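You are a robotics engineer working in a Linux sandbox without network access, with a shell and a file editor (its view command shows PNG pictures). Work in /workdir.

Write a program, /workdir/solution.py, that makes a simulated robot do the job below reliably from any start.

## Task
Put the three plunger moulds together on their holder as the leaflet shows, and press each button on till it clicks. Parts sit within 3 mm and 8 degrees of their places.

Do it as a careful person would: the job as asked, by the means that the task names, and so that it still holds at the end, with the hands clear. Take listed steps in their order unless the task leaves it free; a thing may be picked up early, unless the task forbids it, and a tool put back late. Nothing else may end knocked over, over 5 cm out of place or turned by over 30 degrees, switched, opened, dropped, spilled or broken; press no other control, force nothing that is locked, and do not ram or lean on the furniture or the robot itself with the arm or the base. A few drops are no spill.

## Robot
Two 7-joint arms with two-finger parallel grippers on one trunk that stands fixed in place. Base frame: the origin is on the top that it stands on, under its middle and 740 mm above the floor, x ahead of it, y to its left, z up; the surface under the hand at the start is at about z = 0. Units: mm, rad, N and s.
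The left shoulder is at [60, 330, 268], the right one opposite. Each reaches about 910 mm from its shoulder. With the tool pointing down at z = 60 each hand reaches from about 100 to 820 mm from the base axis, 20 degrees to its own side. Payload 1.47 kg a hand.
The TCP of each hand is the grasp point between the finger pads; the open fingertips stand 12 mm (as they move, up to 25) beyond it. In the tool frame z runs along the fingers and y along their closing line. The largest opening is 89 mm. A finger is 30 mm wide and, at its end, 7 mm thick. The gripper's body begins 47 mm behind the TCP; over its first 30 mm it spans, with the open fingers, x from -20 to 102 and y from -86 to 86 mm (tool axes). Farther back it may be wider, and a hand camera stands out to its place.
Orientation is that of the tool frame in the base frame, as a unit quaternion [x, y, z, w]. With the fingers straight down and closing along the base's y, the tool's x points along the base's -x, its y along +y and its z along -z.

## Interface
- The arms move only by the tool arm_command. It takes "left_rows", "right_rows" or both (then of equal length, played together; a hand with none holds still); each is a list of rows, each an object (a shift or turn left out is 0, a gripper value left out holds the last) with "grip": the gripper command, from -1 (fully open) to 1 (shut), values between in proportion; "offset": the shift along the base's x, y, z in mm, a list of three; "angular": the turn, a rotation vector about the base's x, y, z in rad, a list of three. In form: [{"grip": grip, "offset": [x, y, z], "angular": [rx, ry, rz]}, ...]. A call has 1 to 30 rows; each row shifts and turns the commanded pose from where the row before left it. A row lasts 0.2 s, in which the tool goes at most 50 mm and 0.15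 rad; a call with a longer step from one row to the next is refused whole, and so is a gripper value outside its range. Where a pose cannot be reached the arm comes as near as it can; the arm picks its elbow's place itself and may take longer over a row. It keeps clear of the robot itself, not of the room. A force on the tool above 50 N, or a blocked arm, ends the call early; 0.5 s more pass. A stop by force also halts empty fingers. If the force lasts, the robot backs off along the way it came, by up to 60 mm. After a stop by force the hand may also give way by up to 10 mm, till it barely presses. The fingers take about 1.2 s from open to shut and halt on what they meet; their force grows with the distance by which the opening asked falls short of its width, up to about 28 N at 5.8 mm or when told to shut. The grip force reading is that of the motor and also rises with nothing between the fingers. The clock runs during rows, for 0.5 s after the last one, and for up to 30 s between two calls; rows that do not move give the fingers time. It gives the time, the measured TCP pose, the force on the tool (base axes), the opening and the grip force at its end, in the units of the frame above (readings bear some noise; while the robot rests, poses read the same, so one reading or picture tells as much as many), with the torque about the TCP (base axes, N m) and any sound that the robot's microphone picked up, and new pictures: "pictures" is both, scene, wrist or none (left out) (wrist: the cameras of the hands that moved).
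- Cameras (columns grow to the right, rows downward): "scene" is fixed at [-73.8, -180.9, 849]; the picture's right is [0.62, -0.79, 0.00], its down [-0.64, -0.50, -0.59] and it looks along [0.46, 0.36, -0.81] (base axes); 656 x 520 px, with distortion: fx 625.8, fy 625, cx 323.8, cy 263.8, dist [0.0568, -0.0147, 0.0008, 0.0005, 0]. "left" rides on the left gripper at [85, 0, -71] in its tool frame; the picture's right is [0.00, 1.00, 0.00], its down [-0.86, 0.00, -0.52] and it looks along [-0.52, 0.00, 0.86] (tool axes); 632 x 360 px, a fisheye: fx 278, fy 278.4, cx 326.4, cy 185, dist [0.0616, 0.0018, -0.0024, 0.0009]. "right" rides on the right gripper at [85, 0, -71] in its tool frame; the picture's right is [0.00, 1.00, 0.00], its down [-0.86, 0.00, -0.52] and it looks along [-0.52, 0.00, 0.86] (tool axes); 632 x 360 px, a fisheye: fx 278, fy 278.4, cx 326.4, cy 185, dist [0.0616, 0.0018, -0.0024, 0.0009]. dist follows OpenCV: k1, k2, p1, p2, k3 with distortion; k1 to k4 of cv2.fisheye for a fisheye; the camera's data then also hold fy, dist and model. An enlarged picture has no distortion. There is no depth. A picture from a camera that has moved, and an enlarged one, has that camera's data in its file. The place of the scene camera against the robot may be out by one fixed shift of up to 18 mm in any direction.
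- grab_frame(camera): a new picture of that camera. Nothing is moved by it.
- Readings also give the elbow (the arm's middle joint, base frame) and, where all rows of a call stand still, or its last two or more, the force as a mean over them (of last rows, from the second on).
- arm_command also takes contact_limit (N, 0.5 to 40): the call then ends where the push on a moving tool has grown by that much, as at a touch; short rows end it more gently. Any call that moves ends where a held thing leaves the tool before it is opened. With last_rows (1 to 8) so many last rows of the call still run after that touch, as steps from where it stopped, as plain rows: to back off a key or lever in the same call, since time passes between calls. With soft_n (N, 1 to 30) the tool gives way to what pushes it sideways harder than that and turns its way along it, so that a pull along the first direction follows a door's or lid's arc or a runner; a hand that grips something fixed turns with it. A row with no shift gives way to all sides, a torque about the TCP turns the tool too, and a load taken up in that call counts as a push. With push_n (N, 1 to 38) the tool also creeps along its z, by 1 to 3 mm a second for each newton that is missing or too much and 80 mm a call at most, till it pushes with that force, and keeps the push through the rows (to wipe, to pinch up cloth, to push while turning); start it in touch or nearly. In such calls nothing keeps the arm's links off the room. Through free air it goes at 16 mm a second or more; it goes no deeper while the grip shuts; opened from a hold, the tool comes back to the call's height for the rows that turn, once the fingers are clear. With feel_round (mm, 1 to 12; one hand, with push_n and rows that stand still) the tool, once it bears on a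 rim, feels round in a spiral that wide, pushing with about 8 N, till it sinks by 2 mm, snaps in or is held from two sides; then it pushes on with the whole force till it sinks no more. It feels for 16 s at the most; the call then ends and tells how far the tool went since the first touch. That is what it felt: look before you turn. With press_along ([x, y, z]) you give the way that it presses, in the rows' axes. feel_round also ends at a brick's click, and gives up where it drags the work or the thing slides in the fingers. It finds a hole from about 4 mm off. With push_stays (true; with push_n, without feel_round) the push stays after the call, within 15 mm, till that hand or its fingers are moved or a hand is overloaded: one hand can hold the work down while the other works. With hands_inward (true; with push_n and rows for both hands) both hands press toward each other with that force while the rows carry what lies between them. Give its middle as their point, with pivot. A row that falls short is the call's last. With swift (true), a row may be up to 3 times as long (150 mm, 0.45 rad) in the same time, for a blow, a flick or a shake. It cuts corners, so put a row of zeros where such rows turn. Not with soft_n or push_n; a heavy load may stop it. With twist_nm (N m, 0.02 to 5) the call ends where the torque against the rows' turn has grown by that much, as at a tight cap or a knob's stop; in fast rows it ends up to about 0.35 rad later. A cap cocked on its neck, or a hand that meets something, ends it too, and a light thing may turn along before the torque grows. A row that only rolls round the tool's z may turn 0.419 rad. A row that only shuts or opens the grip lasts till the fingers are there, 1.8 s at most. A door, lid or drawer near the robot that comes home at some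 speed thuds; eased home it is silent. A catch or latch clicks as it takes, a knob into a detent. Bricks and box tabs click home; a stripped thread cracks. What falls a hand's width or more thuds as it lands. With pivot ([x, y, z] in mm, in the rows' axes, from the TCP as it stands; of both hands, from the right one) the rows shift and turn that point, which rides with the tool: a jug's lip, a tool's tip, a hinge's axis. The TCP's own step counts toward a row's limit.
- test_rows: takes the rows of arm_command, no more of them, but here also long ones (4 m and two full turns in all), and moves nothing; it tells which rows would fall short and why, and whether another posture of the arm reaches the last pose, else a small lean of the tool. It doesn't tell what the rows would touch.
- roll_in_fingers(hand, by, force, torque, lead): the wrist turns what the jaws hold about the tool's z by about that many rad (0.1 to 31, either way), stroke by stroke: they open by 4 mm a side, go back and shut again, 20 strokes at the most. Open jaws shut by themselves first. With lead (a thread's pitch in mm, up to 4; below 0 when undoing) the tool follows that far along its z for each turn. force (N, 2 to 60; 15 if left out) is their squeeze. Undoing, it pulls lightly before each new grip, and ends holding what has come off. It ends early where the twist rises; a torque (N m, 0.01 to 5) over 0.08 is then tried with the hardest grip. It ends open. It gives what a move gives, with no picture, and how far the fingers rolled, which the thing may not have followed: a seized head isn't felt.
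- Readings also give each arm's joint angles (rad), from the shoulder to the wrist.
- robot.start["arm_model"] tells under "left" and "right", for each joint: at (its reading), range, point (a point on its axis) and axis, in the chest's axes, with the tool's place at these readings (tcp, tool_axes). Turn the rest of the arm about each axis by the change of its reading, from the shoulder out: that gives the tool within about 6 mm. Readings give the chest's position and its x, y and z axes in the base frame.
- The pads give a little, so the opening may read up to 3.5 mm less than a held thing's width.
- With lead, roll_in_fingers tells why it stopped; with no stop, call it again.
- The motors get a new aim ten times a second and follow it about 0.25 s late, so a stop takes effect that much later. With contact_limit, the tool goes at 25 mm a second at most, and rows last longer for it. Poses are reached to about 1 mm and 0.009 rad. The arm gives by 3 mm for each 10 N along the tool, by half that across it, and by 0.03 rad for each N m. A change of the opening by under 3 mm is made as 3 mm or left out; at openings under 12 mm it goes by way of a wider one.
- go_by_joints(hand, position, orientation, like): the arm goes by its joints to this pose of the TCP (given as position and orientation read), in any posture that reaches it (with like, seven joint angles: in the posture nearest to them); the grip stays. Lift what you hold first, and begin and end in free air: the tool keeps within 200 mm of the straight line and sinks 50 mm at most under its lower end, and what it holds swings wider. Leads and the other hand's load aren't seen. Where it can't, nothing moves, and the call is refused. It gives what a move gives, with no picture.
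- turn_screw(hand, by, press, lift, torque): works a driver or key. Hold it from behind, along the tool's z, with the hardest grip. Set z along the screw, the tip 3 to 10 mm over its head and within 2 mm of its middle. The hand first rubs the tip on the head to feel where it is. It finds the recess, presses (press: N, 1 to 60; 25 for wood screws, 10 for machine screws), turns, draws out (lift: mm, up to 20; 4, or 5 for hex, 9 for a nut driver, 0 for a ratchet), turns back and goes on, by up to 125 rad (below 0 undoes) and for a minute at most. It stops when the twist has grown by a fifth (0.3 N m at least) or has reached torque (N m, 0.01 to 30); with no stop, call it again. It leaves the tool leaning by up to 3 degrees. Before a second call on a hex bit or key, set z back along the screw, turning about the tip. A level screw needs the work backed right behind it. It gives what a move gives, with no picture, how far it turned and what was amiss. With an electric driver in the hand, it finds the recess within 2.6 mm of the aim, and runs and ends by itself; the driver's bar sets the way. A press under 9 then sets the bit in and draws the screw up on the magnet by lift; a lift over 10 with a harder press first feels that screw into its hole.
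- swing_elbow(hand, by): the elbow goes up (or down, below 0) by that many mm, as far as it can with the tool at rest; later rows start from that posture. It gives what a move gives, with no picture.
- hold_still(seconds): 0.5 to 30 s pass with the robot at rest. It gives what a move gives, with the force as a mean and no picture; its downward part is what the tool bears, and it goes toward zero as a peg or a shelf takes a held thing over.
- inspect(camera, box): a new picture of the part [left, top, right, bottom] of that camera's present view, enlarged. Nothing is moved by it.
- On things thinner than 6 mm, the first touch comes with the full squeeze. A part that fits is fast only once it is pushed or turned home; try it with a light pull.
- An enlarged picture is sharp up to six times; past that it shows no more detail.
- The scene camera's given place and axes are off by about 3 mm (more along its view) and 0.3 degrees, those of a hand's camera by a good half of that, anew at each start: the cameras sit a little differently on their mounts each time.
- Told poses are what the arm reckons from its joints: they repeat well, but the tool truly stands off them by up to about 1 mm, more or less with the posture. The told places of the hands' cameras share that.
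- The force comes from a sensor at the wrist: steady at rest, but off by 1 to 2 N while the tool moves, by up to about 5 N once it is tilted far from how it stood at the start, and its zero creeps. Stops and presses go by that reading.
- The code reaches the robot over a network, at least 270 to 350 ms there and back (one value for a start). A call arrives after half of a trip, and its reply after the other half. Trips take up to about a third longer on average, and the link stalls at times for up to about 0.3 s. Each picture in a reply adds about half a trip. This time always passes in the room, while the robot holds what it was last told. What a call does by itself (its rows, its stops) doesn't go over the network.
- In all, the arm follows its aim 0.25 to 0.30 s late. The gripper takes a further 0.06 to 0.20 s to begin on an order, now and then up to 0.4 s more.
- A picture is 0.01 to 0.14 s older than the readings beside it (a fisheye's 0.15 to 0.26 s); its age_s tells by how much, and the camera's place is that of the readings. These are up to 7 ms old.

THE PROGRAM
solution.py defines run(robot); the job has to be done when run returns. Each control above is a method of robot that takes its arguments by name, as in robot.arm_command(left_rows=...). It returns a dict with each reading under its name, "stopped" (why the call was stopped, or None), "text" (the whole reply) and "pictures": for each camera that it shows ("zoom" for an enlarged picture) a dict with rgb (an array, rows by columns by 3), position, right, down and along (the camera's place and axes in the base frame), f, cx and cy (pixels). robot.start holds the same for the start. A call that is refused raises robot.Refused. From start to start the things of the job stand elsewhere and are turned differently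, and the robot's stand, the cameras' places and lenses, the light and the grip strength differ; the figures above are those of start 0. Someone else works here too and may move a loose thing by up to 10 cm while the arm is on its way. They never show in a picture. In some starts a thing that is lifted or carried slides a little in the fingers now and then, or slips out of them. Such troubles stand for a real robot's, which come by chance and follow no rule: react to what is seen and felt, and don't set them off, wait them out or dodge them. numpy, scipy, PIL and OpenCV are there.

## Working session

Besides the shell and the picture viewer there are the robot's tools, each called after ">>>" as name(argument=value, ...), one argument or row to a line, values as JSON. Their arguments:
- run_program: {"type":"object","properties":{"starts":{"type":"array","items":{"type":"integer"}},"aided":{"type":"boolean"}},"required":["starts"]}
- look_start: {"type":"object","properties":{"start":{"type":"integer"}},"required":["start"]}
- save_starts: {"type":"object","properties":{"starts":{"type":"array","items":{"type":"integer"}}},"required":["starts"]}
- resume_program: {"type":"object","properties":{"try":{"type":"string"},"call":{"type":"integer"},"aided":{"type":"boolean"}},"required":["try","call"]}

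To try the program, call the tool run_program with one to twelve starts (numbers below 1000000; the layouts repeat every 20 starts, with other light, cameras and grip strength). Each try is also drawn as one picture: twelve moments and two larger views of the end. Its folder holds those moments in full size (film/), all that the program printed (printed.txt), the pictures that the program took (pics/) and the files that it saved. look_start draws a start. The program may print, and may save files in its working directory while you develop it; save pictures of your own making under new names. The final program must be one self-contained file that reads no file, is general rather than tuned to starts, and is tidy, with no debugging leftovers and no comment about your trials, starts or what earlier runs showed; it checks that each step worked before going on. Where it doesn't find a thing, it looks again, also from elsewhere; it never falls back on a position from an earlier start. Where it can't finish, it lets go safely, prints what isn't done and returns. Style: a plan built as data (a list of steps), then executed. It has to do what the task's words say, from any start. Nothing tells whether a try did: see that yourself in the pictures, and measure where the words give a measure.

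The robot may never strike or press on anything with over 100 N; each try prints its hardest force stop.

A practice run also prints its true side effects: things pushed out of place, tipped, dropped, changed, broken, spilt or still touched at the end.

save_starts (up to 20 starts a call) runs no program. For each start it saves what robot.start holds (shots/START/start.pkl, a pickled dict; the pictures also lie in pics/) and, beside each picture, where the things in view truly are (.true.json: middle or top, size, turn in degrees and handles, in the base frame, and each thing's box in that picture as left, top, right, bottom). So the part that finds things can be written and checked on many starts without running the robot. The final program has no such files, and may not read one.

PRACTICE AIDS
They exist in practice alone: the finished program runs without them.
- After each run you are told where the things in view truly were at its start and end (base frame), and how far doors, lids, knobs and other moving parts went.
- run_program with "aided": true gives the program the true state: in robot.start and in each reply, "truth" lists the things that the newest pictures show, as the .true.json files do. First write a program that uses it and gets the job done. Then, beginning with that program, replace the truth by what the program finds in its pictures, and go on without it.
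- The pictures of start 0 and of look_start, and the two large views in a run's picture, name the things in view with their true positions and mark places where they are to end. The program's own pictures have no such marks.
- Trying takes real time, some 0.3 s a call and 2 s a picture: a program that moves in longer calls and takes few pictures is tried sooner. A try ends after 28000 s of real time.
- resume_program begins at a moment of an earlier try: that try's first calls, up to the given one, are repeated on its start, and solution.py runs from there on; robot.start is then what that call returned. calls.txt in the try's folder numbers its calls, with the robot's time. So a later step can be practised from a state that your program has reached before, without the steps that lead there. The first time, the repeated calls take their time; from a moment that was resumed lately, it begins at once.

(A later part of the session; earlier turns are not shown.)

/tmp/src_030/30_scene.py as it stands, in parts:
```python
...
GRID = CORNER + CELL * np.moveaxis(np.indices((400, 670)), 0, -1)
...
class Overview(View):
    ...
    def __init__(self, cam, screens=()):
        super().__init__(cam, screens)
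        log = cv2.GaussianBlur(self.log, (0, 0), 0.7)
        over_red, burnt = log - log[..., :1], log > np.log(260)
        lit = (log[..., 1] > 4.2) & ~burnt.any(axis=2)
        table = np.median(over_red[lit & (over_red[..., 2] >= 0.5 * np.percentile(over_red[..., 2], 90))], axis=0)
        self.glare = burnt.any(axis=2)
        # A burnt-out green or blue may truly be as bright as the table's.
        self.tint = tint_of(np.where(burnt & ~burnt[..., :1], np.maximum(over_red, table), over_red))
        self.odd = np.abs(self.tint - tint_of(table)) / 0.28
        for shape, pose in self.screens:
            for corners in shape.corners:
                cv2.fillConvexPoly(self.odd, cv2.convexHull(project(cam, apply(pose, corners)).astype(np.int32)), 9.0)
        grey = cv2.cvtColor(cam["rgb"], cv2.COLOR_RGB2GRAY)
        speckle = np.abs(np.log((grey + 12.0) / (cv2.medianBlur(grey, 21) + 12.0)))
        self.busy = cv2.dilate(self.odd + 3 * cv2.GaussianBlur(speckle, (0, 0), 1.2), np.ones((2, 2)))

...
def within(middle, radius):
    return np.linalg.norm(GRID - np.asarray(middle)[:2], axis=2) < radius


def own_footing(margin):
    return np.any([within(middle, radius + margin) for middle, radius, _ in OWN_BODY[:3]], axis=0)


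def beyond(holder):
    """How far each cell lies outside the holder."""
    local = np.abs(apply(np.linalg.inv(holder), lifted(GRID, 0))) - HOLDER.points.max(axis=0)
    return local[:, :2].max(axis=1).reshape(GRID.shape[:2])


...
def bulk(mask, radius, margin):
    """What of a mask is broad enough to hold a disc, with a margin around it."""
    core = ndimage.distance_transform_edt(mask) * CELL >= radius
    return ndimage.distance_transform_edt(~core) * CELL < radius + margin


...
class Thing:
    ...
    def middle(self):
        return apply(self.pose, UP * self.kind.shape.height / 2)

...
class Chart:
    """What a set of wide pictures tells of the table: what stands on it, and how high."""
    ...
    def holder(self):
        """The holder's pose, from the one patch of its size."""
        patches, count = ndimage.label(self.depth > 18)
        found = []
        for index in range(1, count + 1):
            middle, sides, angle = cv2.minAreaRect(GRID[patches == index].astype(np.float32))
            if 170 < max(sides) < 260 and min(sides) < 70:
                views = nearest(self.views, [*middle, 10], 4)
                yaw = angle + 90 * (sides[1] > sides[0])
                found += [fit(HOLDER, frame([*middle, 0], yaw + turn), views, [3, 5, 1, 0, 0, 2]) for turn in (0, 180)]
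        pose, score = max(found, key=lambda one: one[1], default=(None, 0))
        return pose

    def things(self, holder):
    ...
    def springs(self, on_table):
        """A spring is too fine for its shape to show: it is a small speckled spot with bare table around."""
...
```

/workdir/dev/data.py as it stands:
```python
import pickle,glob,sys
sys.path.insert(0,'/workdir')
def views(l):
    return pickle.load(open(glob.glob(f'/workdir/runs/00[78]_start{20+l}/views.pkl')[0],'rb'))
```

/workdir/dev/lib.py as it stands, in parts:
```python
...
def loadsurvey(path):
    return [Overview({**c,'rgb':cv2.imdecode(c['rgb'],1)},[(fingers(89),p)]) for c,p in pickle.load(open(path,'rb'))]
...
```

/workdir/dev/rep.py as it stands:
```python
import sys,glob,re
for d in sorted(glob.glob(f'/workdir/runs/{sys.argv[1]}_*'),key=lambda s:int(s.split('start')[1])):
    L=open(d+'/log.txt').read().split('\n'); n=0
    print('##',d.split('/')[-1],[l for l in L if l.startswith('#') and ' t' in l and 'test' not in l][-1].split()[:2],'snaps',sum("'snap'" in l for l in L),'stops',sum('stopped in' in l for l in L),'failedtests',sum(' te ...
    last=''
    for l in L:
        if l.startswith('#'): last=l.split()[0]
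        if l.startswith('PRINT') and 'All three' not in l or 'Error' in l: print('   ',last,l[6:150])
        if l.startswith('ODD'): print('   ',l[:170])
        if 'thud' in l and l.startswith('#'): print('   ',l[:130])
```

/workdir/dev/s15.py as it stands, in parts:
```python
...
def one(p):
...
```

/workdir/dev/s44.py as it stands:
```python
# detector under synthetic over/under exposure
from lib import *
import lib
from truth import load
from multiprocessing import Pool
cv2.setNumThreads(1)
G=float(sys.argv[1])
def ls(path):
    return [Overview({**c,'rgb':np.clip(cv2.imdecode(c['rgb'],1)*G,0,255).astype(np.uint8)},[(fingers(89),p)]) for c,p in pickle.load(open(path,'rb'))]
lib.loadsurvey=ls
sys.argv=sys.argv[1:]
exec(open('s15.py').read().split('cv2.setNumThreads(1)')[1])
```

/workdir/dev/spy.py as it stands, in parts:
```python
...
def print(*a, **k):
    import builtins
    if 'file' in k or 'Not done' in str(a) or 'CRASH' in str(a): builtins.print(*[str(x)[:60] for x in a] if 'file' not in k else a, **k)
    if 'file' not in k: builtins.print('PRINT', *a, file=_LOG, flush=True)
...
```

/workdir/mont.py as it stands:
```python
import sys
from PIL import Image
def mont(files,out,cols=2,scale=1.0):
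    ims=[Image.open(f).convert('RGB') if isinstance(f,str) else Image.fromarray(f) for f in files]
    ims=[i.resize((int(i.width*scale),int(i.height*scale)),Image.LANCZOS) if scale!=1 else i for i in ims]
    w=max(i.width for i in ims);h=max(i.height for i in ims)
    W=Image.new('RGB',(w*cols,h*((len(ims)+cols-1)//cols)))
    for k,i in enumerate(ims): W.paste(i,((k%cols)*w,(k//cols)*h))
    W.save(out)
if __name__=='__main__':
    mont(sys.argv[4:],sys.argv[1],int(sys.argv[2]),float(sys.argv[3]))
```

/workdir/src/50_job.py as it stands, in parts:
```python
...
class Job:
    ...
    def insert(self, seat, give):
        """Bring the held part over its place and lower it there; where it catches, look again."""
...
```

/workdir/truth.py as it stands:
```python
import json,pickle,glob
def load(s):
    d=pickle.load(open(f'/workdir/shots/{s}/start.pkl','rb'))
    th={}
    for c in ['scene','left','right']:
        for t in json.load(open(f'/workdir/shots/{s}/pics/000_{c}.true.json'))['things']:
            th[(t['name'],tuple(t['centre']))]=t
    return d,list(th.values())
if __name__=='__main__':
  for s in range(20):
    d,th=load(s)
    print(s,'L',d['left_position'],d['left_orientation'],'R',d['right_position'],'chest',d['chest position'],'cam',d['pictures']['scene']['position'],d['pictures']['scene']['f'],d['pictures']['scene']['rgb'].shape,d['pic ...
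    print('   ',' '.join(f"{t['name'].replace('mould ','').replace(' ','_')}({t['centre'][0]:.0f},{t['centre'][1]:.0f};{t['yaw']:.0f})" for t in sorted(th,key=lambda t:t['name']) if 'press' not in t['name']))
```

View /workdir/pics/a.png

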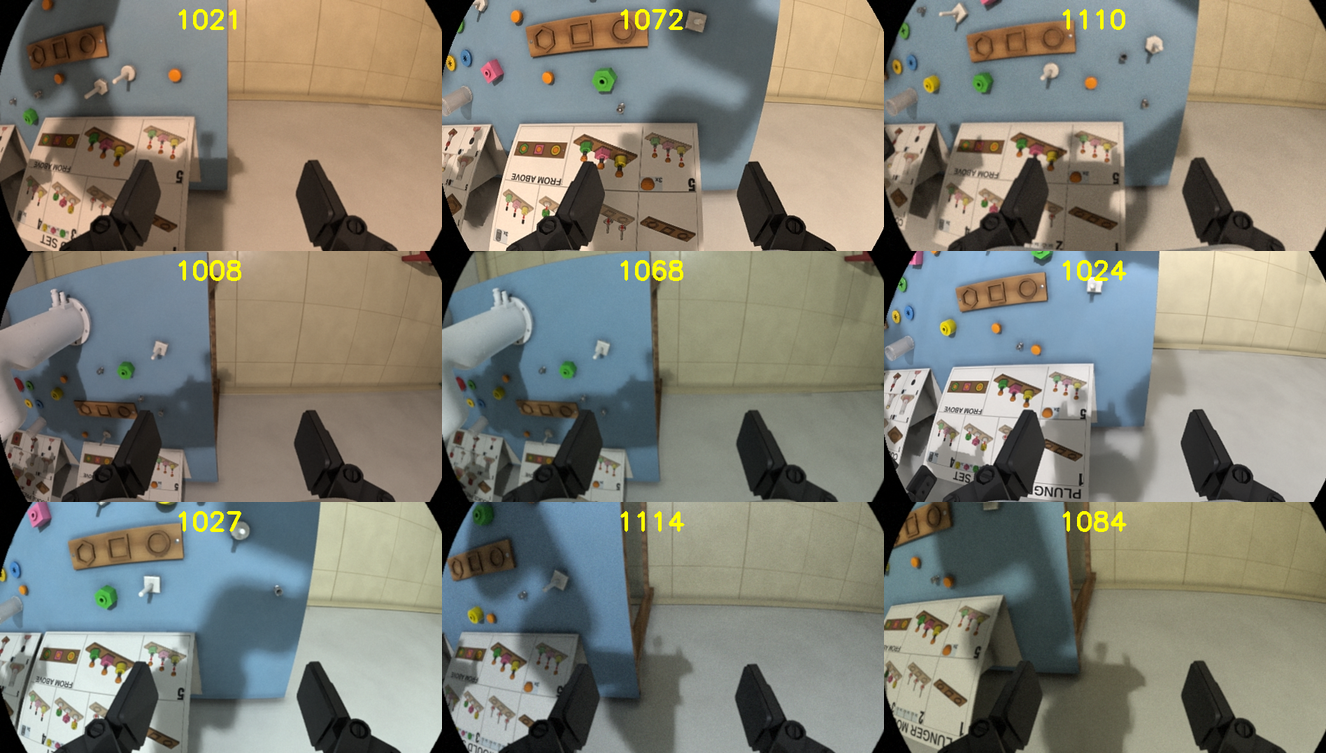

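>>> run_program(
  starts=[1021,1072,1110,1008,1068,1024,1027,1114,1084,1058,1015,1004],
  aided=true,
)

```text
start 1021: the program ran to its end; ended at 477 s after 281 calls; force stops 0; side effects: none; picture: runs/036_start1021/film.png
truly, at the start (base frame, mm): round stamp middle [411.0, 297.0, 32.0], turned 0.0 degrees; round mould cup middle [75.0, 56.0, 15.0], turned 10.0 degrees; mould spring middle [436.0, 16.0, 10.0], turned -1.0 degrees; square stamp middle [96.0, 228.0, 32.0], turned 161.0 degrees; square mould cup middle [158.0, 132.0, 15.0], turned -52.0 degrees; mould spring middle [446.0, -122.0, 10.0], turned -154.0 degrees; hexagon stamp middle [435.0, 226.0, 32.0], turned -96.0 degrees; hexagon mould cup middle [496.0, -55.0, 15.0], turned -25.0 degrees; mould spring middle [205.0, 74.0, 10.0], turned -149.0 degrees; mould button middle [420.0, 393.0, 8.0], turned -31.0 degrees; mould button middle [404.0, 112.0, 8.0], turned -91.0 degrees; mould button middle [241.0, 124.0, 8.0], turned 70.0 degrees; leaflet middle [603.0, 211.0, 133.0], turned -91.0 degrees; press barrel middle [433.0, -240.0, 44.0], turned -90.0 degrees; press die middle [343.0, -190.0, 4.0], turned -90.0 degrees; press die middle [258.0, -190.0, 4.0], turned -90.0 degrees
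truly, at the end (base frame, mm): round stamp middle [343.0, 215.0, 42.0], turned 7.0 degrees; round mould cup middle [344.0, 216.0, 30.0], turned 2.0 degrees; mould spring middle [343.0, 63.0, 55.0], turned -5.0 degrees; square stamp middle [343.0, 139.0, 42.0], turned -180.0 degrees; square mould cup middle [343.0, 140.0, 30.0], turned 0.0 degrees; mould spring middle [344.0, 216.0, 55.0], turned -161.0 degrees; hexagon stamp middle [343.0, 63.0, 42.0], turned -90.0 degrees; hexagon mould cup middle [343.0, 63.0, 30.0], turned -30.0 degrees; mould spring middle [342.0, 139.0, 55.0], turned -146.0 degrees; mould button middle [343.0, 215.0, 74.0], turned -39.0 degrees; mould button middle [343.0, 139.0, 74.0], turned -79.0 degrees; mould button middle [343.0, 63.0, 74.0], turned 72.0 degrees; leaflet middle [622.0, -390.0, 133.0], turned -90.0 degrees; press piston middle [338.0, -505.0, 35.0], turned -90.0 degrees; press barrel middle [433.0, -240.0, 44.0], turned -90.0 degrees; press die middle [343.0, -265.0, 4.0], turned -90.0 degrees

start 1072: the program ran to its end; ended at 441 s after 267 calls; force stops 0; side effects: none; picture: runs/036_start1072/film.png
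truly, at the start (base frame, mm): round stamp middle [192.0, 80.0, 32.0], turned -36.0 degrees; round mould cup middle [241.0, 7.0, 15.0], turned -97.0 degrees; mould spring middle [257.0, 121.0, 10.0], turned 162.0 degrees; square stamp middle [331.0, 237.0, 32.0], turned 168.0 degrees; square mould cup middle [387.0, -196.0, 15.0], turned 109.0 degrees; mould spring middle [489.0, 99.0, 10.0], turned 86.0 degrees; hexagon stamp middle [237.0, -194.0, 32.0], turned 151.0 degrees; hexagon mould cup middle [429.0, 76.0, 15.0], turned 60.0 degrees; mould spring middle [274.0, 69.0, 10.0], turned 104.0 degrees; mould button middle [418.0, -45.0, 8.0], turned 67.0 degrees; mould button middle [202.0, -71.0, 8.0], turned 15.0 degrees; mould button middle [289.0, -94.0, 8.0], turned -72.0 degrees; press barrel middle [433.0, -340.0, 44.0], turned -90.0 degrees; press die middle [343.0, -290.0, 4.0], turned -90.0 degrees; leaflet middle [622.0, 40.0, 133.0], turned -90.0 degrees; press die middle [258.0, -290.0, 4.0], turned -90.0 degrees
truly, at the end (base frame, mm): round stamp middle [343.0, 116.0, 42.0], turned -28.0 degrees; round mould cup middle [343.0, 115.0, 30.0], turned -105.0 degrees; mould spring middle [343.0, 115.0, 55.0], turned 158.0 degrees; square stamp middle [342.0, 40.0, 42.0], turned -180.0 degrees; square mould cup middle [343.0, 40.0, 30.0], turned 90.0 degrees; mould spring middle [342.0, 40.0, 55.0], turned 115.0 degrees; hexagon stamp middle [343.0, -36.0, 42.0], turned 150.0 degrees; hexagon mould cup middle [343.0, -36.0, 30.0], turned 30.0 degrees; mould spring middle [342.0, -37.0, 55.0], turned 141.0 degrees; mould button middle [343.0, 116.0, 74.0], turned 60.0 degrees; mould button middle [342.0, 40.0, 74.0], turned 14.0 degrees; mould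 button middle [343.0, -36.0, 74.0], turned -64.0 degrees; leaflet middle [622.0, -490.0, 133.0], turned -90.0 degrees; press piston middle [338.0, -605.0, 35.0], turned -90.0 degrees; press barrel middle [433.0, -340.0, 44.0], turned -90.0 degrees; press die middle [343.0, -365.0, 4.0], turned -90.0 degrees

start 1110: the program ran to its end; ended at 438 s after 267 calls; force stops 0; side effects: none; picture: runs/036_start1110/film.png
truly, at the start (base frame, mm): round stamp middle [407.0, 106.0, 32.0], turned -62.0 degrees; round mould cup middle [407.0, -223.0, 15.0], turned -36.0 degrees; mould spring middle [479.0, 295.0, 10.0], turned -93.0 degrees; square stamp middle [263.0, -88.0, 32.0], turned 28.0 degrees; square mould cup middle [237.0, -3.0, 15.0], turned 19.0 degrees; mould spring middle [382.0, 248.0, 10.0], turned -122.0 degrees; hexagon stamp middle [358.0, 304.0, 32.0], turned 24.0 degrees; hexagon mould cup middle [419.0, -56.0, 15.0], turned 114.0 degrees; mould spring middle [228.0, -202.0, 10.0], turned 41.0 degrees; mould button middle [157.0, -35.0, 8.0], turned -80.0 degrees; mould button middle [160.0, 163.0, 8.0], turned -69.0 degrees; mould button middle [434.0, 185.0, 8.0], turned -175.0 degrees; leaflet middle [622.0, 40.0, 133.0], turned -90.0 degrees; press die middle [343.0, -290.0, 4.0], turned -90.0 degrees; press barrel middle [433.0, -340.0, 44.0], turned -90.0 degrees; press die middle [258.0, -290.0, 4.0], turned -90.0 degrees
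truly, at the end (base frame, mm): round stamp middle [342.0, 116.0, 42.0], turned -56.0 degrees; round mould cup middle [342.0, 115.0, 30.0], turned -57.0 degrees; mould spring middle [342.0, 115.0, 55.0], turned -91.0 degrees; square stamp middle [343.0, 40.0, 42.0], turned 0.0 degrees; square mould cup middle [342.0, 39.0, 30.0], turned 0.0 degrees; mould spring middle [342.0, -37.0, 55.0], turned -120.0 degrees; hexagon stamp middle [343.0, -37.0, 42.0], turned 30.0 degrees; hexagon mould cup middle [342.0, -37.0, 30.0], turned 90.0 degrees; mould spring middle [342.0, 39.0, 55.0], turned 40.0 degrees; mould button middle [343.0, -37.0, 74.0], turned -87.0 degrees; mould button middle [343.0, 40.0, 74.0], turned -70.0 degrees; mould button middle [342.0, 116.0, 74.0], turned -168.0 degrees; leaflet middle [622.0, -490.0, 133.0], turned -90.0 degrees; press piston middle [338.0, -605.0, 35.0], turned -90.0 degrees; press barrel middle [433.0, -340.0, 44.0], turned -90.0 degrees; press die middle [343.0, -365.0, 4.0], turned -90.0 degrees

start 1008: the program ran to its end; ended at 517 s after 343 calls; force stops 0; side effects: none; picture: runs/036_start1008/film.png
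truly, at the start (base frame, mm): round stamp middle [456.0, 304.0, 32.0], turned -97.0 degrees; round mould cup middle [282.0, 165.0, 15.0], turned -76.0 degrees; mould spring middle [339.0, 539.0, 10.0], turned 147.0 degrees; square stamp middle [145.0, 573.0, 32.0], turned 66.0 degrees; square mould cup middle [118.0, 196.0, 15.0], turned 108.0 degrees; mould spring middle [293.0, 488.0, 10.0], turned 160.0 degrees; hexagon stamp middle [458.0, 416.0, 32.0], turned -149.0 degrees; hexagon mould cup middle [200.0, 469.0, 15.0], turned -66.0 degrees; mould spring middle [201.0, 384.0, 10.0], turned 24.0 degrees; mould button middle [472.0, 193.0, 8.0], turned -110.0 degrees; mould button middle [228.0, 227.0, 8.0], turned -10.0 degrees; mould button middle [156.0, 104.0, 8.0], turned -139.0 degrees; press barrel middle [433.0, -40.0, 44.0], turned -90.0 degrees; press die middle [343.0, 10.0, 4.0], turned -90.0 degrees; press die middle [258.0, 10.0, 4.0], turned -90.0 degrees; press die middle [343.0, -65.0, 4.0], turned -90.0 degrees
truly, at the end (base frame, mm): round stamp middle [344.0, 416.0, 42.0], turned -96.0 degrees; round mould cup middle [344.0, 416.0, 30.0], turned -70.0 degrees; mould spring middle [343.0, 264.0, 55.0], turned 156.0 degrees; square stamp middle [342.0, 340.0, 42.0], turned 0.0 degrees; square mould cup middle [343.0, 340.0, 30.0], turned -180.0 degrees; mould spring middle [343.0, 416.0, 55.0], turned 146.0 degrees; hexagon stamp middle [343.0, 264.0, 42.0], turned -149.0 degrees; hexagon mould cup middle [343.0, 264.0, 30.0], turned -150.0 degrees; mould spring middle [343.0, 340.0, 55.0], turned 29.0 degrees; mould button middle [342.0, 340.0, 74.0], turned -48.0 degrees; mould button middle [344.0, 416.0, 74.0], turned -8.0 degrees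; mould button middle [343.0, 264.0, 74.0], turned -122.0 degrees; leaflet middle [622.0, -190.0, 133.0], turned -90.0 degrees; press piston middle [338.0, -305.0, 35.0], turned -90.0 degrees; press barrel middle [433.0, -40.0, 44.0], turned -90.0 degrees; leaflet middle [613.0, 370.0, 133.0], turned -89.0 degrees

start 1068: the program ran to its end; ended at 524 s after 342 calls; force stops 0; side effects: none; picture: runs/036_start1068/film.png
truly, at the start (base frame, mm): round stamp middle [456.0, 304.0, 32.0], turned -97.0 degrees; round mould cup middle [282.0, 165.0, 15.0], turned -76.0 degrees; mould spring middle [339.0, 539.0, 10.0], turned 147.0 degrees; square stamp middle [145.0, 573.0, 32.0], turned 66.0 degrees; square mould cup middle [118.0, 196.0, 15.0], turned 108.0 degrees; mould spring middle [293.0, 488.0, 10.0], turned 160.0 degrees; hexagon stamp middle [458.0, 416.0, 32.0], turned -149.0 degrees; hexagon mould cup middle [200.0, 469.0, 15.0], turned -66.0 degrees; mould spring middle [201.0, 384.0, 10.0], turned 24.0 degrees; mould button middle [472.0, 193.0, 8.0], turned -110.0 degrees; mould button middle [228.0, 227.0, 8.0], turned -10.0 degrees; mould button middle [156.0, 104.0, 8.0], turned -139.0 degrees; press barrel middle [433.0, -40.0, 44.0], turned -90.0 degrees; press die middle [343.0, 10.0, 4.0], turned -90.0 degrees; press die middle [343.0, -65.0, 4.0], turned -90.0 degrees; leaflet middle [622.0, -190.0, 133.0], turned -90.0 degrees
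truly, at the end (base frame, mm): round stamp middle [343.0, 415.0, 42.0], turned -95.0 degrees; round mould cup middle [342.0, 415.0, 30.0], turned -74.0 degrees; mould spring middle [342.0, 415.0, 55.0], turned 148.0 degrees; square stamp middle [343.0, 339.0, 42.0], turned 0.0 degrees; square mould cup middle [343.0, 339.0, 30.0], turned -180.0 degrees; mould spring middle [342.0, 263.0, 55.0], turned 116.0 degrees; hexagon stamp middle [343.0, 263.0, 42.0], turned -150.0 degrees; hexagon mould cup middle [342.0, 263.0, 30.0], turned -149.0 degrees; mould spring middle [343.0, 339.0, 55.0], turned -1.0 degrees; mould button middle [343.0, 339.0, 74.0], turned -48.0 degrees; mould button middle [343.0, 415.0, 74.0], turned -9.0 degrees; mould button middle [343.0, 263.0, 74.0], turned -123.0 degrees; leaflet middle [622.0, -190.0, 133.0], turned -90.0 degrees; press piston middle [338.0, -305.0, 35.0], turned -90.0 degrees; press barrel middle [433.0, -40.0, 44.0], turned -90.0 degrees; leaflet middle [613.0, 370.0, 133.0], turned -89.0 degrees

start 1024: the program ran to its end; ended at 439 s after 267 calls; force stops 0; side effects: none; picture: runs/036_start1024/film.png
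truly, at the start (base frame, mm): round stamp middle [172.0, 42.0, 32.0], turned -52.0 degrees; round mould cup middle [356.0, -129.0, 15.0], turned 115.0 degrees; mould spring middle [423.0, 75.0, 10.0], turned 176.0 degrees; square stamp middle [295.0, 259.0, 32.0], turned -96.0 degrees; square mould cup middle [153.0, -200.0, 15.0], turned 72.0 degrees; mould spring middle [146.0, 104.0, 10.0], turned -9.0 degrees; hexagon stamp middle [109.0, 46.0, 32.0], turned 117.0 degrees; hexagon mould cup middle [215.0, 158.0, 15.0], turned -153.0 degrees; mould spring middle [144.0, -25.0, 10.0], turned 44.0 degrees; mould button middle [434.0, 116.0, 8.0], turned 128.0 degrees; mould button middle [374.0, 22.0, 8.0], turned -141.0 degrees; mould button middle [155.0, -123.0, 8.0], turned -157.0 degrees; leaflet middle [572.0, 40.0, 133.0], turned -90.0 degrees
truly, at the end (base frame, mm): round stamp middle [293.0, 116.0, 42.0], turned -50.0 degrees; round mould cup middle [293.0, 116.0, 30.0], turned 118.0 degrees; mould spring middle [293.0, -37.0, 55.0], turned 171.0 degrees; square stamp middle [293.0, 41.0, 42.0], turned -90.0 degrees; square mould cup middle [292.0, 40.0, 30.0], turned 0.0 degrees; mould spring middle [293.0, 40.0, 55.0], turned -29.0 degrees; hexagon stamp middle [293.0, -36.0, 42.0], turned 90.0 degrees; hexagon mould cup middle [293.0, -37.0, 30.0], turned -90.0 degrees; mould spring middle [294.0, 115.0, 55.0], turned 42.0 degrees; mould button middle [293.0, 116.0, 74.0], turned 160.0 degrees; mould button middle [293.0, 41.0, 74.0], turned -132.0 degrees; mould button middle [293.0, -36.0, 74.0], turned -155.0 degrees; leaflet middle [572.0, -490.0, 133.0], turned -90.0 degrees; press piston middle [288.0, -605.0, 35.0], turned -90.0 degrees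; press barrel middle [383.0, -340.0, 44.0], turned -90.0 degrees; press die middle [293.0, -365.0, 4.0], turned -90.0 degrees

start 1027: the program ran to its end; ended at 459 s after 316 calls; force stops 0; side effects: none; picture: runs/036_start1027/film.png
truly, at the start (base frame, mm): round stamp middle [328.0, 253.0, 32.0], turned -12.0 degrees; round mould cup middle [262.0, 138.0, 15.0], turned -135.0 degrees; mould spring middle [270.0, 194.0, 10.0], turned 164.0 degrees; square stamp middle [417.0, 95.0, 32.0], turned -7.0 degrees; square mould cup middle [244.0, -141.0, 15.0], turned -76.0 degrees; mould spring middle [199.0, 245.0, 10.0], turned -49.0 degrees; hexagon stamp middle [246.0, 18.0, 32.0], turned -100.0 degrees; hexagon mould cup middle [435.0, -9.0, 15.0], turned -150.0 degrees; mould spring middle [430.0, 324.0, 10.0], turned 33.0 degrees; mould button middle [397.0, -276.0, 8.0], turned -42.0 degrees; mould button middle [177.0, 151.0, 8.0], turned 26.0 degrees; mould button middle [93.0, -149.0, 8.0], turned 12.0 degrees; press barrel middle [433.0, -340.0, 44.0], turned -90.0 degrees; press die middle [343.0, -290.0, 4.0], turned -90.0 degrees; leaflet middle [618.0, -44.0, 133.0], turned -90.0 degrees; press die middle [258.0, -290.0, 4.0], turned -90.0 degrees
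truly, at the end (base frame, mm): round stamp middle [344.0, 116.0, 42.0], turned -6.0 degrees; round mould cup middle [344.0, 115.0, 30.0], turned -126.0 degrees; mould spring middle [344.0, 115.0, 55.0], turned -164.0 degrees; square stamp middle [344.0, 40.0, 42.0], turned 0.0 degrees; square mould cup middle [344.0, 39.0, 30.0], turned -91.0 degrees; mould spring middle [344.0, -37.0, 55.0], turned -47.0 degrees; hexagon stamp middle [343.0, -36.0, 42.0], turned -90.0 degrees; hexagon mould cup middle [344.0, -37.0, 30.0], turned -150.0 degrees; mould spring middle [344.0, 39.0, 55.0], turned 37.0 degrees; mould button middle [344.0, 40.0, 74.0], turned 32.0 degrees; mould button middle [344.0, 116.0, 74.0], turned 20.0 degrees; mould button middle [343.0, -36.0, 74.0], turned 5.0 degrees; leaflet middle [622.0, -490.0, 133.0], turned -90.0 degrees; press piston middle [338.0, -605.0, 35.0], turned -90.0 degrees; press barrel middle [433.0, -340.0, 44.0], turned -90.0 degrees; press die middle [343.0, -365.0, 4.0], turned -90.0 degrees

start 1114: the program ran to its end; ended at 547 s after 342 calls; force stops 0; side effects: none; picture: runs/036_start1114/film.png
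truly, at the start (base frame, mm): round stamp middle [121.0, 115.0, 32.0], turned 161.0 degrees; round mould cup middle [469.0, 26.0, 15.0], turned -95.0 degrees; mould spring middle [201.0, 192.0, 10.0], turned -22.0 degrees; square stamp middle [407.0, 311.0, 32.0], turned 146.0 degrees; square mould cup middle [272.0, -118.0, 15.0], turned -14.0 degrees; mould spring middle [69.0, 210.0, 10.0], turned -87.0 degrees; hexagon stamp middle [238.0, 366.0, 32.0], turned -110.0 degrees; hexagon mould cup middle [250.0, 153.0, 15.0], turned -91.0 degrees; mould spring middle [431.0, 212.0, 10.0], turned -113.0 degrees; mould button middle [246.0, 281.0, 8.0], turned -120.0 degrees; mould button middle [214.0, 30.0, 8.0], turned 111.0 degrees; mould button middle [482.0, 80.0, 8.0], turned 97.0 degrees; leaflet middle [624.0, 113.0, 133.0], turned -91.0 degrees; press die middle [343.0, -240.0, 4.0], turned -90.0 degrees
truly, at the end (base frame, mm): round stamp middle [343.0, 166.0, 42.0], turned 160.0 degrees; round mould cup middle [343.0, 165.0, 30.0], turned -65.0 degrees; mould spring middle [344.0, 90.0, 55.0], turned -7.0 degrees; square stamp middle [344.0, 89.0, 42.0], turned 180.0 degrees; square mould cup middle [343.0, 89.0, 30.0], turned 0.0 degrees; mould spring middle [344.0, 14.0, 55.0], turned -80.0 degrees; hexagon stamp middle [343.0, 14.0, 42.0], turned -90.0 degrees; hexagon mould cup middle [343.0, 14.0, 30.0], turned -90.0 degrees; mould spring middle [342.0, 166.0, 55.0], turned -119.0 degrees; mould button middle [343.0, 166.0, 74.0], turned -119.0 degrees; mould button middle [343.0, 14.0, 74.0], turned 108.0 degrees; mould button middle [344.0, 89.0, 74.0], turned 132.0 degrees; leaflet middle [622.0, -440.0, 133.0], turned -90.0 degrees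; press piston middle [338.0, -555.0, 35.0], turned -90.0 degrees; press barrel middle [433.0, -290.0, 44.0], turned -90.0 degrees; press die middle [343.0, -315.0, 4.0], turned -90.0 degrees

start 1084: the program ran to its end; ended at 452 s after 271 calls; force stops 0; side effects: none; picture: runs/036_start1084/film.png
truly, at the start (base frame, mm): round stamp middle [172.0, 42.0, 32.0], turned -52.0 degrees; round mould cup middle [356.0, -129.0, 15.0], turned 115.0 degrees; mould spring middle [424.0, 74.0, 10.0], turned 176.0 degrees; square stamp middle [295.0, 259.0, 32.0], turned -96.0 degrees; square mould cup middle [153.0, -200.0, 15.0], turned 72.0 degrees; mould spring middle [146.0, 104.0, 10.0], turned -9.0 degrees; hexagon stamp middle [109.0, 46.0, 32.0], turned 117.0 degrees; hexagon mould cup middle [215.0, 158.0, 15.0], turned -153.0 degrees; mould spring middle [144.0, -25.0, 10.0], turned 44.0 degrees; mould button middle [434.0, 116.0, 8.0], turned 128.0 degrees; mould button middle [374.0, 22.0, 8.0], turned -141.0 degrees; mould button middle [155.0, -123.0, 8.0], turned -157.0 degrees; leaflet middle [572.0, 40.0, 133.0], turned -90.0 degrees; press barrel middle [383.0, -340.0, 44.0], turned -90.0 degrees; press die middle [293.0, -290.0, 4.0], turned -90.0 degrees
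truly, at the end (base frame, mm): round stamp middle [293.0, 116.0, 42.0], turned -50.0 degrees; round mould cup middle [294.0, 115.0, 30.0], turned 121.0 degrees; mould spring middle [292.0, -37.0, 55.0], turned 178.0 degrees; square stamp middle [292.0, 40.0, 42.0], turned -90.0 degrees; square mould cup middle [292.0, 40.0, 30.0], turned 0.0 degrees; mould spring middle [292.0, 39.0, 55.0], turned -21.0 degrees; hexagon stamp middle [293.0, -37.0, 42.0], turned 90.0 degrees; hexagon mould cup middle [293.0, -36.0, 30.0], turned -89.0 degrees; mould spring middle [295.0, 115.0, 55.0], turned 43.0 degrees; mould button middle [293.0, 116.0, 74.0], turned 160.0 degrees; mould button middle [292.0, 40.0, 74.0], turned -132.0 degrees; mould button middle [293.0, -37.0, 74.0], turned -156.0 degrees; leaflet middle [572.0, -490.0, 133.0], turned -90.0 degrees; press piston middle [288.0, -605.0, 35.0], turned -90.0 degrees; press barrel middle [383.0, -340.0, 44.0], turned -90.0 degrees; press die middle [293.0, -365.0, 4.0], turned -90.0 degrees

start 1058: the program ran to its end; ended at 444 s after 303 calls; force stops 0; side effects: none; picture: runs/036_start1058/film.png
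truly, at the start (base frame, mm): round stamp middle [422.0, 32.0, 32.0], turned -71.0 degrees; round mould cup middle [406.0, 159.0, 15.0], turned 8.0 degrees; mould spring middle [202.0, 157.0, 10.0], turned -15.0 degrees; square stamp middle [372.0, 296.0, 32.0], turned 54.0 degrees; square mould cup middle [423.0, -83.0, 15.0], turned -37.0 degrees; mould spring middle [443.0, 79.0, 10.0], turned -147.0 degrees; hexagon stamp middle [183.0, 284.0, 32.0], turned 135.0 degrees; hexagon mould cup middle [349.0, -169.0, 15.0], turned -90.0 degrees; mould spring middle [432.0, -168.0, 10.0], turned -40.0 degrees; mould button middle [308.0, -69.0, 8.0], turned 46.0 degrees; mould button middle [455.0, 122.0, 8.0], turned -4.0 degrees; mould button middle [467.0, 197.0, 8.0], turned 49.0 degrees; leaflet middle [611.0, 32.0, 133.0], turned -92.0 degrees; press barrel middle [433.0, -290.0, 44.0], turned -90.0 degrees; press die middle [343.0, -240.0, 4.0], turned -90.0 degrees; press die middle [258.0, -240.0, 4.0], turned -90.0 degrees
truly, at the end (base frame, mm): round stamp middle [344.0, 166.0, 42.0], turned -72.0 degrees; round mould cup middle [343.0, 166.0, 30.0], turned -37.0 degrees; mould spring middle [343.0, 165.0, 55.0], turned -15.0 degrees; square stamp middle [342.0, 90.0, 42.0], turned 90.0 degrees; square mould cup middle [342.0, 90.0, 30.0], turned 0.0 degrees; mould spring middle [342.0, 90.0, 55.0], turned -155.0 degrees; hexagon stamp middle [343.0, 15.0, 42.0], turned 150.0 degrees; hexagon mould cup middle [343.0, 14.0, 30.0], turned -90.0 degrees; mould spring middle [342.0, 14.0, 55.0], turned -26.0 degrees; mould button middle [344.0, 166.0, 74.0], turned 46.0 degrees; mould button middle [343.0, 15.0, 74.0], turned -7.0 degrees; mould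 button middle [342.0, 90.0, 74.0], turned 54.0 degrees; leaflet middle [622.0, -440.0, 133.0], turned -90.0 degrees; press piston middle [338.0, -555.0, 35.0], turned -90.0 degrees; press barrel middle [433.0, -290.0, 44.0], turned -90.0 degrees; press die middle [343.0, -315.0, 4.0], turned -90.0 degrees

start 1015: the program ran to its end; ended at 405 s after 264 calls; force stops 0; side effects: none; picture: runs/036_start1015/film.png
truly, at the start (base frame, mm): round stamp middle [239.0, 192.0, 32.0], turned -1.0 degrees; round mould cup middle [433.0, 45.0, 15.0], turned -172.0 degrees; mould spring middle [122.0, -107.0, 10.0], turned 172.0 degrees; square stamp middle [197.0, 117.0, 32.0], turned -124.0 degrees; square mould cup middle [63.0, -98.0, 15.0], turned -44.0 degrees; mould spring middle [292.0, -91.0, 10.0], turned -34.0 degrees; hexagon stamp middle [235.0, -163.0, 32.0], turned 177.0 degrees; hexagon mould cup middle [299.0, -230.0, 15.0], turned 3.0 degrees; mould spring middle [456.0, 135.0, 10.0], turned -110.0 degrees; mould button middle [254.0, 80.0, 8.0], turned 75.0 degrees; mould button middle [341.0, -148.0, 8.0], turned -64.0 degrees; mould button middle [410.0, -92.0, 8.0], turned -91.0 degrees; leaflet middle [608.0, 48.0, 133.0], turned -91.0 degrees; press die middle [343.0, -290.0, 4.0], turned -90.0 degrees; press barrel middle [433.0, -340.0, 44.0], turned -90.0 degrees; press die middle [258.0, -290.0, 4.0], turned -90.0 degrees
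truly, at the end (base frame, mm): round stamp middle [342.0, 116.0, 42.0], turned 6.0 degrees; round mould cup middle [342.0, 115.0, 30.0], turned -165.0 degrees; mould spring middle [343.0, 38.0, 55.0], turned 170.0 degrees; square stamp middle [342.0, 40.0, 42.0], turned 180.0 degrees; square mould cup middle [342.0, 39.0, 30.0], turned -90.0 degrees; mould spring middle [342.0, 116.0, 55.0], turned -21.0 degrees; hexagon stamp middle [343.0, -36.0, 42.0], turned 150.0 degrees; hexagon mould cup middle [343.0, -37.0, 30.0], turned 30.0 degrees; mould spring middle [342.0, -37.0, 55.0], turned -116.0 degrees; mould button middle [343.0, -36.0, 74.0], turned 84.0 degrees; mould button middle [342.0, 116.0, 74.0], turned -57.0 degrees; mould button middle [342.0, 40.0, 74.0], turned -91.0 degrees; leaflet middle [622.0, -490.0, 133.0], turned -90.0 degrees; press piston middle [338.0, -605.0, 35.0], turned -90.0 degrees; press barrel middle [433.0, -340.0, 44.0], turned -90.0 degrees; press die middle [343.0, -365.0, 4.0], turned -90.0 degrees

start 1004: the program ran to its end; ended at 697 s after 428 calls; force stops 0; side effects: none; picture: runs/036_start1004/film.png
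truly, at the start (base frame, mm): round stamp middle [172.0, 42.0, 32.0], turned -52.0 degrees; round mould cup middle [356.0, -129.0, 15.0], turned 115.0 degrees; mould spring middle [424.0, 74.0, 10.0], turned 176.0 degrees; square stamp middle [295.0, 259.0, 32.0], turned -96.0 degrees; square mould cup middle [153.0, -200.0, 15.0], turned 72.0 degrees; mould spring middle [146.0, 104.0, 10.0], turned -9.0 degrees; hexagon stamp middle [109.0, 46.0, 32.0], turned 117.0 degrees; hexagon mould cup middle [215.0, 158.0, 15.0], turned -153.0 degrees; mould spring middle [144.0, -25.0, 10.0], turned 44.0 degrees; mould button middle [434.0, 116.0, 8.0], turned 128.0 degrees; mould button middle [374.0, 22.0, 8.0], turned -141.0 degrees; mould button middle [155.0, -123.0, 8.0], turned -157.0 degrees; leaflet middle [572.0, 40.0, 133.0], turned -90.0 degrees; press barrel middle [383.0, -340.0, 44.0], turned -90.0 degrees
truly, at the end (base frame, mm): round stamp middle [293.0, 115.0, 42.0], turned -50.0 degrees; round mould cup middle [294.0, 115.0, 30.0], turned 118.0 degrees; mould spring middle [292.0, -37.0, 55.0], turned 167.0 degrees; square stamp middle [293.0, 39.0, 42.0], turned -90.0 degrees; square mould cup middle [292.0, 39.0, 30.0], turned -90.0 degrees; mould spring middle [292.0, 39.0, 55.0], turned -30.0 degrees; hexagon stamp middle [293.0, -37.0, 42.0], turned 90.0 degrees; hexagon mould cup middle [292.0, -36.0, 30.0], turned -90.0 degrees; mould spring middle [294.0, 115.0, 55.0], turned 57.0 degrees; mould button middle [293.0, 115.0, 74.0], turned 160.0 degrees; mould button middle [293.0, 39.0, 74.0], turned -132.0 degrees; mould button middle [293.0, -37.0, 74.0], turned -155.0 degrees; leaflet middle [572.0, -490.0, 133.0], turned -90.0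 degrees; press piston middle [288.0, -605.0, 35.0], turned -90.0 degrees; press barrel middle [383.0, -340.0, 44.0], turned -90.0 degrees; press die middle [293.0, -365.0, 4.0], turned -90.0 degrees
```

```bash
cd /workdir; R=$(ls runs | tail -1 | cut -c1-3); echo $R; python dev/rep.py $R | cut -c1-170; python dev/s18.py $R; cd dev; python s15.py "$R*" | cut -c1-170
```

```text
036
## 036_start1004 ['#428', 't697'] snaps 3 stops 6 failedtests 7 surveys 5
    #116 To put the square cup over its stamp: stopped in row 13 (left hand): the held thing left the tool; the commanded pose is now the measured one.
    ODD {'name': 'square mould cup', 'centre': [287.0, -185.0, 15.0], 'size': [37.0, 37.0, 30.0], 'yaw': 78.0, 'tilt': 180, 'foot_top_z': [0.0, 30.0]}
    #158 To put the square cup over its stamp: the square cup had to be set down anew first.
    ODD {'name': 'square mould cup', 'centre': [362.0, -181.0, 19.0], 'size': [37.0, 37.0, 30.0], 'yaw': -16.0, 'tilt': 90, 'foot_top_z': [0.0, 37.0]}
    #198 To put the square cup over its stamp: the square cup had to be set down anew first.
    #235 To put the square cup over its stamp: stopped in row 7 (left hand): the held thing left the tool; the commanded pose is now the measured one.
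## 036_start1008 ['#343', 't516'] snaps 3 stops 1 failedtests 72 surveys 1
## 036_start1015 ['#264', 't404'] snaps 3 stops 0 failedtests 0 surveys 1
## 036_start1021 ['#281', 't477'] snaps 3 stops 1 failedtests 15 surveys 1
## 036_start1024 ['#267', 't439'] snaps 3 stops 0 failedtests 0 surveys 1
## 036_start1027 ['#316', 't458'] snaps 3 stops 1 failedtests 51 surveys 1
## 036_start1058 ['#303', 't444'] snaps 3 stops 0 failedtests 36 surveys 1
## 036_start1068 ['#342', 't524'] snaps 3 stops 2 failedtests 72 surveys 1
## 036_start1072 ['#267', 't441'] snaps 3 stops 1 failedtests 0 surveys 1
## 036_start1084 ['#271', 't452'] snaps 3 stops 0 failedtests 3 surveys 1
## 036_start1110 ['#267', 't437'] snaps 3 stops 1 failedtests 0 surveys 1
## 036_start1114 ['#342', 't547'] snaps 3 stops 1 failedtests 38 surveys 2
    #183 To put a spring on the round mould: the spring has moved.
stamp 36 [(0.0, 11), (1.0, 24), (1.4, 1)] tilt 0.0 yaw 1.0 mean [-0.06 -0.28]
cup 36 [(0.0, 10), (1.0, 13), (1.4, 13)] tilt 0.0 yaw 1.0 mean [-0.14 -0.56]
spring 36 [(0.0, 4), (1.0, 13), (1.4, 17), (2.0, 1), (2.2, 1)] tilt 0.0 yaw 0.0 mean [-0.19 -0.69]
button 36 [(0.0, 11), (1.0, 24), (1.4, 1)] tilt 0.0 yaw 0.0 mean [-0.06 -0.28]
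036_start1004 19s bu0.68 cu0.48 sp0.40 st0.38  | 9 false: roucup(294,-366)0.22 hexcup(208,-292)0.19 hexsta(384,-364)0.11
036_start1008 13s bu0.75 cu0.51 sp0.75 st0.45  | 7 false: sprspr(76,-14)0.24 hexcup(256,10)0.23 sprspr(166,570)0.22
036_start1015 17s bu0.74 cu0.50 sp0.62 st0.43  | 6 false: roucup(344,-366)0.25 hexcup(260,-290)0.22 sprspr(96,-104)0.15
036_start1021 13s bu0.68 cu0.48 sp0.71 st0.44  | 5 false: hexcup(256,-190)0.23 roucup(342,-266)0.22 sprspr(98,36)0.15
036_start1024 16s bu0.71 cu0.49 sp0.61 st0.43  | 10 false: roucup(294,-370)0.23 hexcup(208,-292)0.20 sprspr(130,40)0.17
036_start1027 14s bu0.68 cu0.51 sp0.52 st0.39  | 5 false: roucup(344,-366)0.27 sprspr(252,30)0.21 hexcup(260,-292)0.20
036_start1058 14s bu0.76 cu0.53 sp0.55 st0.38  | 4 false: roucup(344,-316)0.25 hexcup(258,-240)0.23 rousta(438,-310)0.12
036_start1068 14s bu0.72 cu0.42 sp0.68 st0.42  | 8 false: hexcup(258,8)0.21 roucup(344,-66)0.21 sprspr(76,-16)0.19
036_start1072 18s bu0.71 cu0.58 sp0.59 st0.34  | 5 false: roucup(344,-366)0.27 hexcup(258,-290)0.20 squsta(444,-370)0.13
036_start1084 18s bu0.61 cu0.46 sp0.40 st0.31  | 10 false: roucup(294,-366)0.23 hexcup(206,-292)0.18 squsta(384,-354)0.16
036_start1110 17s bu0.72 cu0.47 sp0.52 st0.40  | 4 false: roucup(342,-366)0.27 hexcup(258,-290)0.23 squsta(442,-366)0.14
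036_start1114 16s bu0.79 cu0.54 sp0.66 st0.39  | 7 false: roucup(342,-314)0.27 hexcup(256,-240)0.21 sprspr(292,-320)0.14
```

```bash
cd /workdir; ls runs | tail -20 | tr '\n' ' '; python - <<'E'
import sys; sys.path.insert(0,'/tmp'); from sub import sub
f='src/30_scene.py'
sub(f,'''        lit = (log[..., 1] > 4.2) & ~burnt.any(axis=2)
        table = np.median(over_red[lit & (over_red[..., 2] >= 0.5 * np.percentile(over_red[..., 2], 90))], axis=0)
        self.glare = burnt.any(axis=2)
''','''        self.glare = burnt.any(axis=2)
        bluest = over_red[..., 2] > np.percentile(over_red[..., 2], 90) - 0.14
        table = np.median(over_red[bluest & (log[..., 1] > 4.2) & ~self.glare], axis=0)
''')
sub(f,'''        pose, score = max(found, key=lambda one: one[1], default=(None, 0))
        return pose
''','''        return max(found, key=itemgetter(1))[0] if found else None
''')
sub(f,'''"""The holder's pose, from the one patch of its size."""''','''"""The holder's pose, from the one patch of its size; None if there is no such patch."""''')
E
cd dev; sed -e 's/^G=.*/G=np.array(eval(sys.argv[1]))/' s44.py > s48.py; echo; echo warm; python s48.py '(1.12,1,.88)' 036_start1021 036_start1072 | cut -c1-200; echo cold; python s48.py '(.88,1,1.12)' 036_start1114 036_start1027 | cut -c1-200; echo plain; python s15.py '036*' '024*' 023_start146 | cut -c1-130; python -m pyflakes --version; python -m vulture --version
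```

```text
024_start179 024_start186 025_start162 025_start163 026_start167 027_start167 028_start167 029_start167 036_start1004 036_start1008 036_start1015 036_start1021 036_start1024 036_start1027 036_start1058 036_start1068 036_start1072 036_start1084 036_start1110 036_start1114 
warm
036_start1021 18s bu0.74 cu0.56 sp0.60 st0.39  | 6 false: hexcup(256,-190)0.23 roucup(342,-266)0.22 hexsta(436,-260)0.12
036_start1072 19s bu0.70 cu0.58 sp0.55 st0.40  | 6 false: roucup(344,-366)0.27 hexcup(258,-290)0.20 squsta(444,-370)0.13
cold
036_start1027 15s bu0.67 cu0.50 sp0.59 st0.42  | 7 false: roucup(344,-366)0.27 sprspr(250,30)0.21 hexcup(260,-292)0.20
036_start1114 16s bu0.78 cu0.48 sp0.70 st0.39  | 7 false: roucup(340,-314)0.27 hexcup(256,-240)0.21 sprspr(292,-320)0.14
plain
023_start146 17s bu0.72 cu0.43 sp0.56 st0.31  | 3 false: roucup(342,-314)0.25 hexcup(258,-240)0.20 rousta(436,-306)0.14
024_start146 14s bu0.73 cu0.43 sp0.61 st0.36  | 5 false: roucup(342,-314)0.24 hexcup(258,-240)0.23 squsta(438,-316)0.10
024_start160 15s bu0.78 cu0.54 sp0.70 st0.42  | 6 false: roucup(342,-264)0.28 hexcup(258,-190)0.21 sprspr(66,390)0.14
024_start161 15s bu0.71 cu0.48 sp0.66 st0.40  | 5 false: roucup(342,-262)0.22 hexcup(258,-190)0.20 sprspr(118,232)0.13
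024_start164 20s bu0.62 cu0.43 sp0.48 st0.36  | 8 false: roucup(292,-366)0.20 hexcup(206,-292)0.18 sprspr(130,42)0.13
024_start165 17s bu0.71 cu0.45 sp0.70 st0.43  | 5 false: roucup(342,-366)0.26 hexcup(258,-290)0.19 squsta(444,-372)0.12
024_start167 14s bu0.67 cu0.53 sp0.70 st0.42  | 5 false: roucup(344,-366)0.22 hexcup(258,-292)0.20 squsta(446,-374)0.12
024_start168 15s bu0.76 cu0.54 sp0.80 st0.43  | 7 false: sprspr(76,-14)0.34 hexcup(258,10)0.21 roucup(344,-66)0.19
024_start170 14s bu0.53 cu0.38 sp0.50 st0.36  | 4 false: roucup(344,-370)0.26 hexcup(258,-292)0.25 sprspr(718,-204)0.15
024_start173 15s bu0.72 cu0.50 sp0.75 st0.40  | 4 false: sprspr(130,254)0.38 roucup(344,-368)0.27 hexcup(260,-292)0.21
024_start176 18s bu0.72 cu0.48 sp0.51 st0.44  | 3 false: roucup(342,-366)0.28 hexcup(258,-290)0.23 squsta(444,-372)0.13
024_start179 13s bu0.72 cu0.46 sp0.64 st0.40  | 6 false: hexcup(258,-242)0.25 roucup(346,-318)0.24 sprspr(130,154)0.20
024_start186 14s bu0.76 cu0.52 sp0.70 st0.43  | 7 false: roucup(342,-318)0.22 hexcup(258,-240)0.21 sprspr(78,-72)0.18
036_start1004 21s bu0.68 cu0.48 sp0.40 st0.38  | 9 false: roucup(294,-366)0.22 hexcup(208,-292)0.19 hexsta(384,-362)0.13
036_start1008 15s bu0.75 cu0.51 sp0.74 st0.45  | 7 false: sprspr(76,-14)0.24 hexcup(256,10)0.23 sprspr(166,570)0.22
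036_start1015 12s bu0.74 cu0.50 sp0.63 st0.43  | 6 false: roucup(344,-366)0.25 hexcup(260,-290)0.22 sprspr(96,-104)0.15
036_start1021 13s bu0.68 cu0.48 sp0.63 st0.40  | 6 false: hexcup(256,-190)0.23 roucup(342,-266)0.22 hexsta(436,-260)0.12
036_start1024 17s bu0.71 cu0.49 sp0.61 st0.43  | 10 false: roucup(294,-370)0.23 hexcup(208,-292)0.20 sprspr(130,40)0.17
036_start1027 14s bu0.68 cu0.51 sp0.52 st0.39  | 5 false: roucup(344,-366)0.27 sprspr(252,30)0.21 hexcup(260,-292)0.20
036_start1058 14s bu0.76 cu0.53 sp0.55 st0.38  | 4 false: roucup(344,-316)0.25 hexcup(258,-240)0.23 rousta(438,-310)0.12
036_start1068 13s bu0.72 cu0.42 sp0.69 st0.42  | 8 false: hexcup(258,8)0.21 roucup(344,-66)0.21 sprspr(76,-16)0.19
036_start1072 17s bu0.71 cu0.58 sp0.58 st0.34  | 5 false: roucup(344,-366)0.27 hexcup(258,-290)0.20 squsta(444,-370)0.13
036_start1084 20s bu0.61 cu0.46 sp0.40 st0.31  | 10 false: roucup(294,-366)0.23 hexcup(206,-292)0.18 squsta(384,-354)0.16
036_start1110 17s bu0.72 cu0.47 sp0.51 st0.40  | 4 false: roucup(342,-366)0.27 hexcup(258,-290)0.23 squsta(442,-366)0.14
036_start1114 17s bu0.79 cu0.54 sp0.67 st0.39  | 7 false: roucup(340,-314)0.27 hexcup(256,-240)0.21 sprspr(292,-320)0.14
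python3.13: No module named pyflakes
python3.13: No module named vulture
```

```bash
cd /workdir/dev; cat > s49.py <<'E'
from lib import *
from truth import load
from multiprocessing import Pool
cv2.setNumThreads(1)
def one(p):
    s=int(p.split('start')[1].split('/')[0]); c=Chart(loadsurvey(p)); h=c.holder()
    if h is None: return []
    on=within(h[:3,3],450)&(beyond(h)>3)&~bulk(c.covered,40,5); on&=(GRID[...,0]>-36)&~own_footing(8)
    T=[t['centre'] for t in load(s%20)[1] if 'spring' in t['name']]+[[131,251,10]]*(s%20==13)
    return [(p[14:].replace('/survey',' ')[:-4],x.middle[:2].round().tolist(),round(float(x.score),2),min(np.linalg.norm((x.middle-t)[:2]) for t in T)<8) for x in c.springs(on) if .28<x.score<.45]
P=[p for a in('019','022','036') for p in sorted(glob.glob(f'/workdir/runs/{a}_*/survey*.pkl')) if 2<=int(p.split('survey')[1][:-4])<=6]
R=sum(Pool(2).map(one,P),[]); print(len(P),'surveys; real',sum(r[3] for r in R),sorted(r[2] for r in R if r[3]))
for r in R:
    if not r[3]: print(*r[:3])
E
time python s49.py
```

```text
127 surveys; real 16 [0.36, 0.37, 0.38, 0.4, 0.4, 0.4, 0.41, 0.41, 0.42, 0.42, 0.43, 0.44, 0.44, 0.45, 0.45, 0.45]
019_start100 3 [328.0, 404.0] 0.33
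019_start100 4 [326.0, 408.0] 0.28
019_start100 5 [202.0, 136.0] 0.31
019_start91 3 [252.0, -20.0] 0.37
019_start91 3 [284.0, -20.0] 0.44
019_start91 3 [82.0, -68.0] 0.41
019_start91 5 [-18.0, 90.0] 0.29
019_start92 3 [432.0, 0.0] 0.29
019_start93 3 [80.0, -68.0] 0.31
019_start94 3 [58.0, 130.0] 0.45
019_start94 3 [100.0, 114.0] 0.42
019_start94 4 [208.0, -50.0] 0.34
019_start94 4 [232.0, -56.0] 0.35
019_start94 5 [196.0, -10.0] 0.33
019_start97 3 [280.0, 106.0] 0.41
019_start97 5 [280.0, 108.0] 0.42
019_start98 5 [258.0, 158.0] 0.44
022_start100 3 [332.0, 422.0] 0.34
022_start100 4 [332.0, 424.0] 0.38
022_start123 4 [188.0, 104.0] 0.35
022_start126 3 [420.0, 150.0] 0.4
022_start126 3 [432.0, 116.0] 0.31
022_start131 3 [424.0, 244.0] 0.4
022_start94 3 [172.0, 128.0] 0.31
022_start96 5 [424.0, 74.0] 0.44
real	3m32.231s
user	6m32.612s
sys	0m3.555s
```

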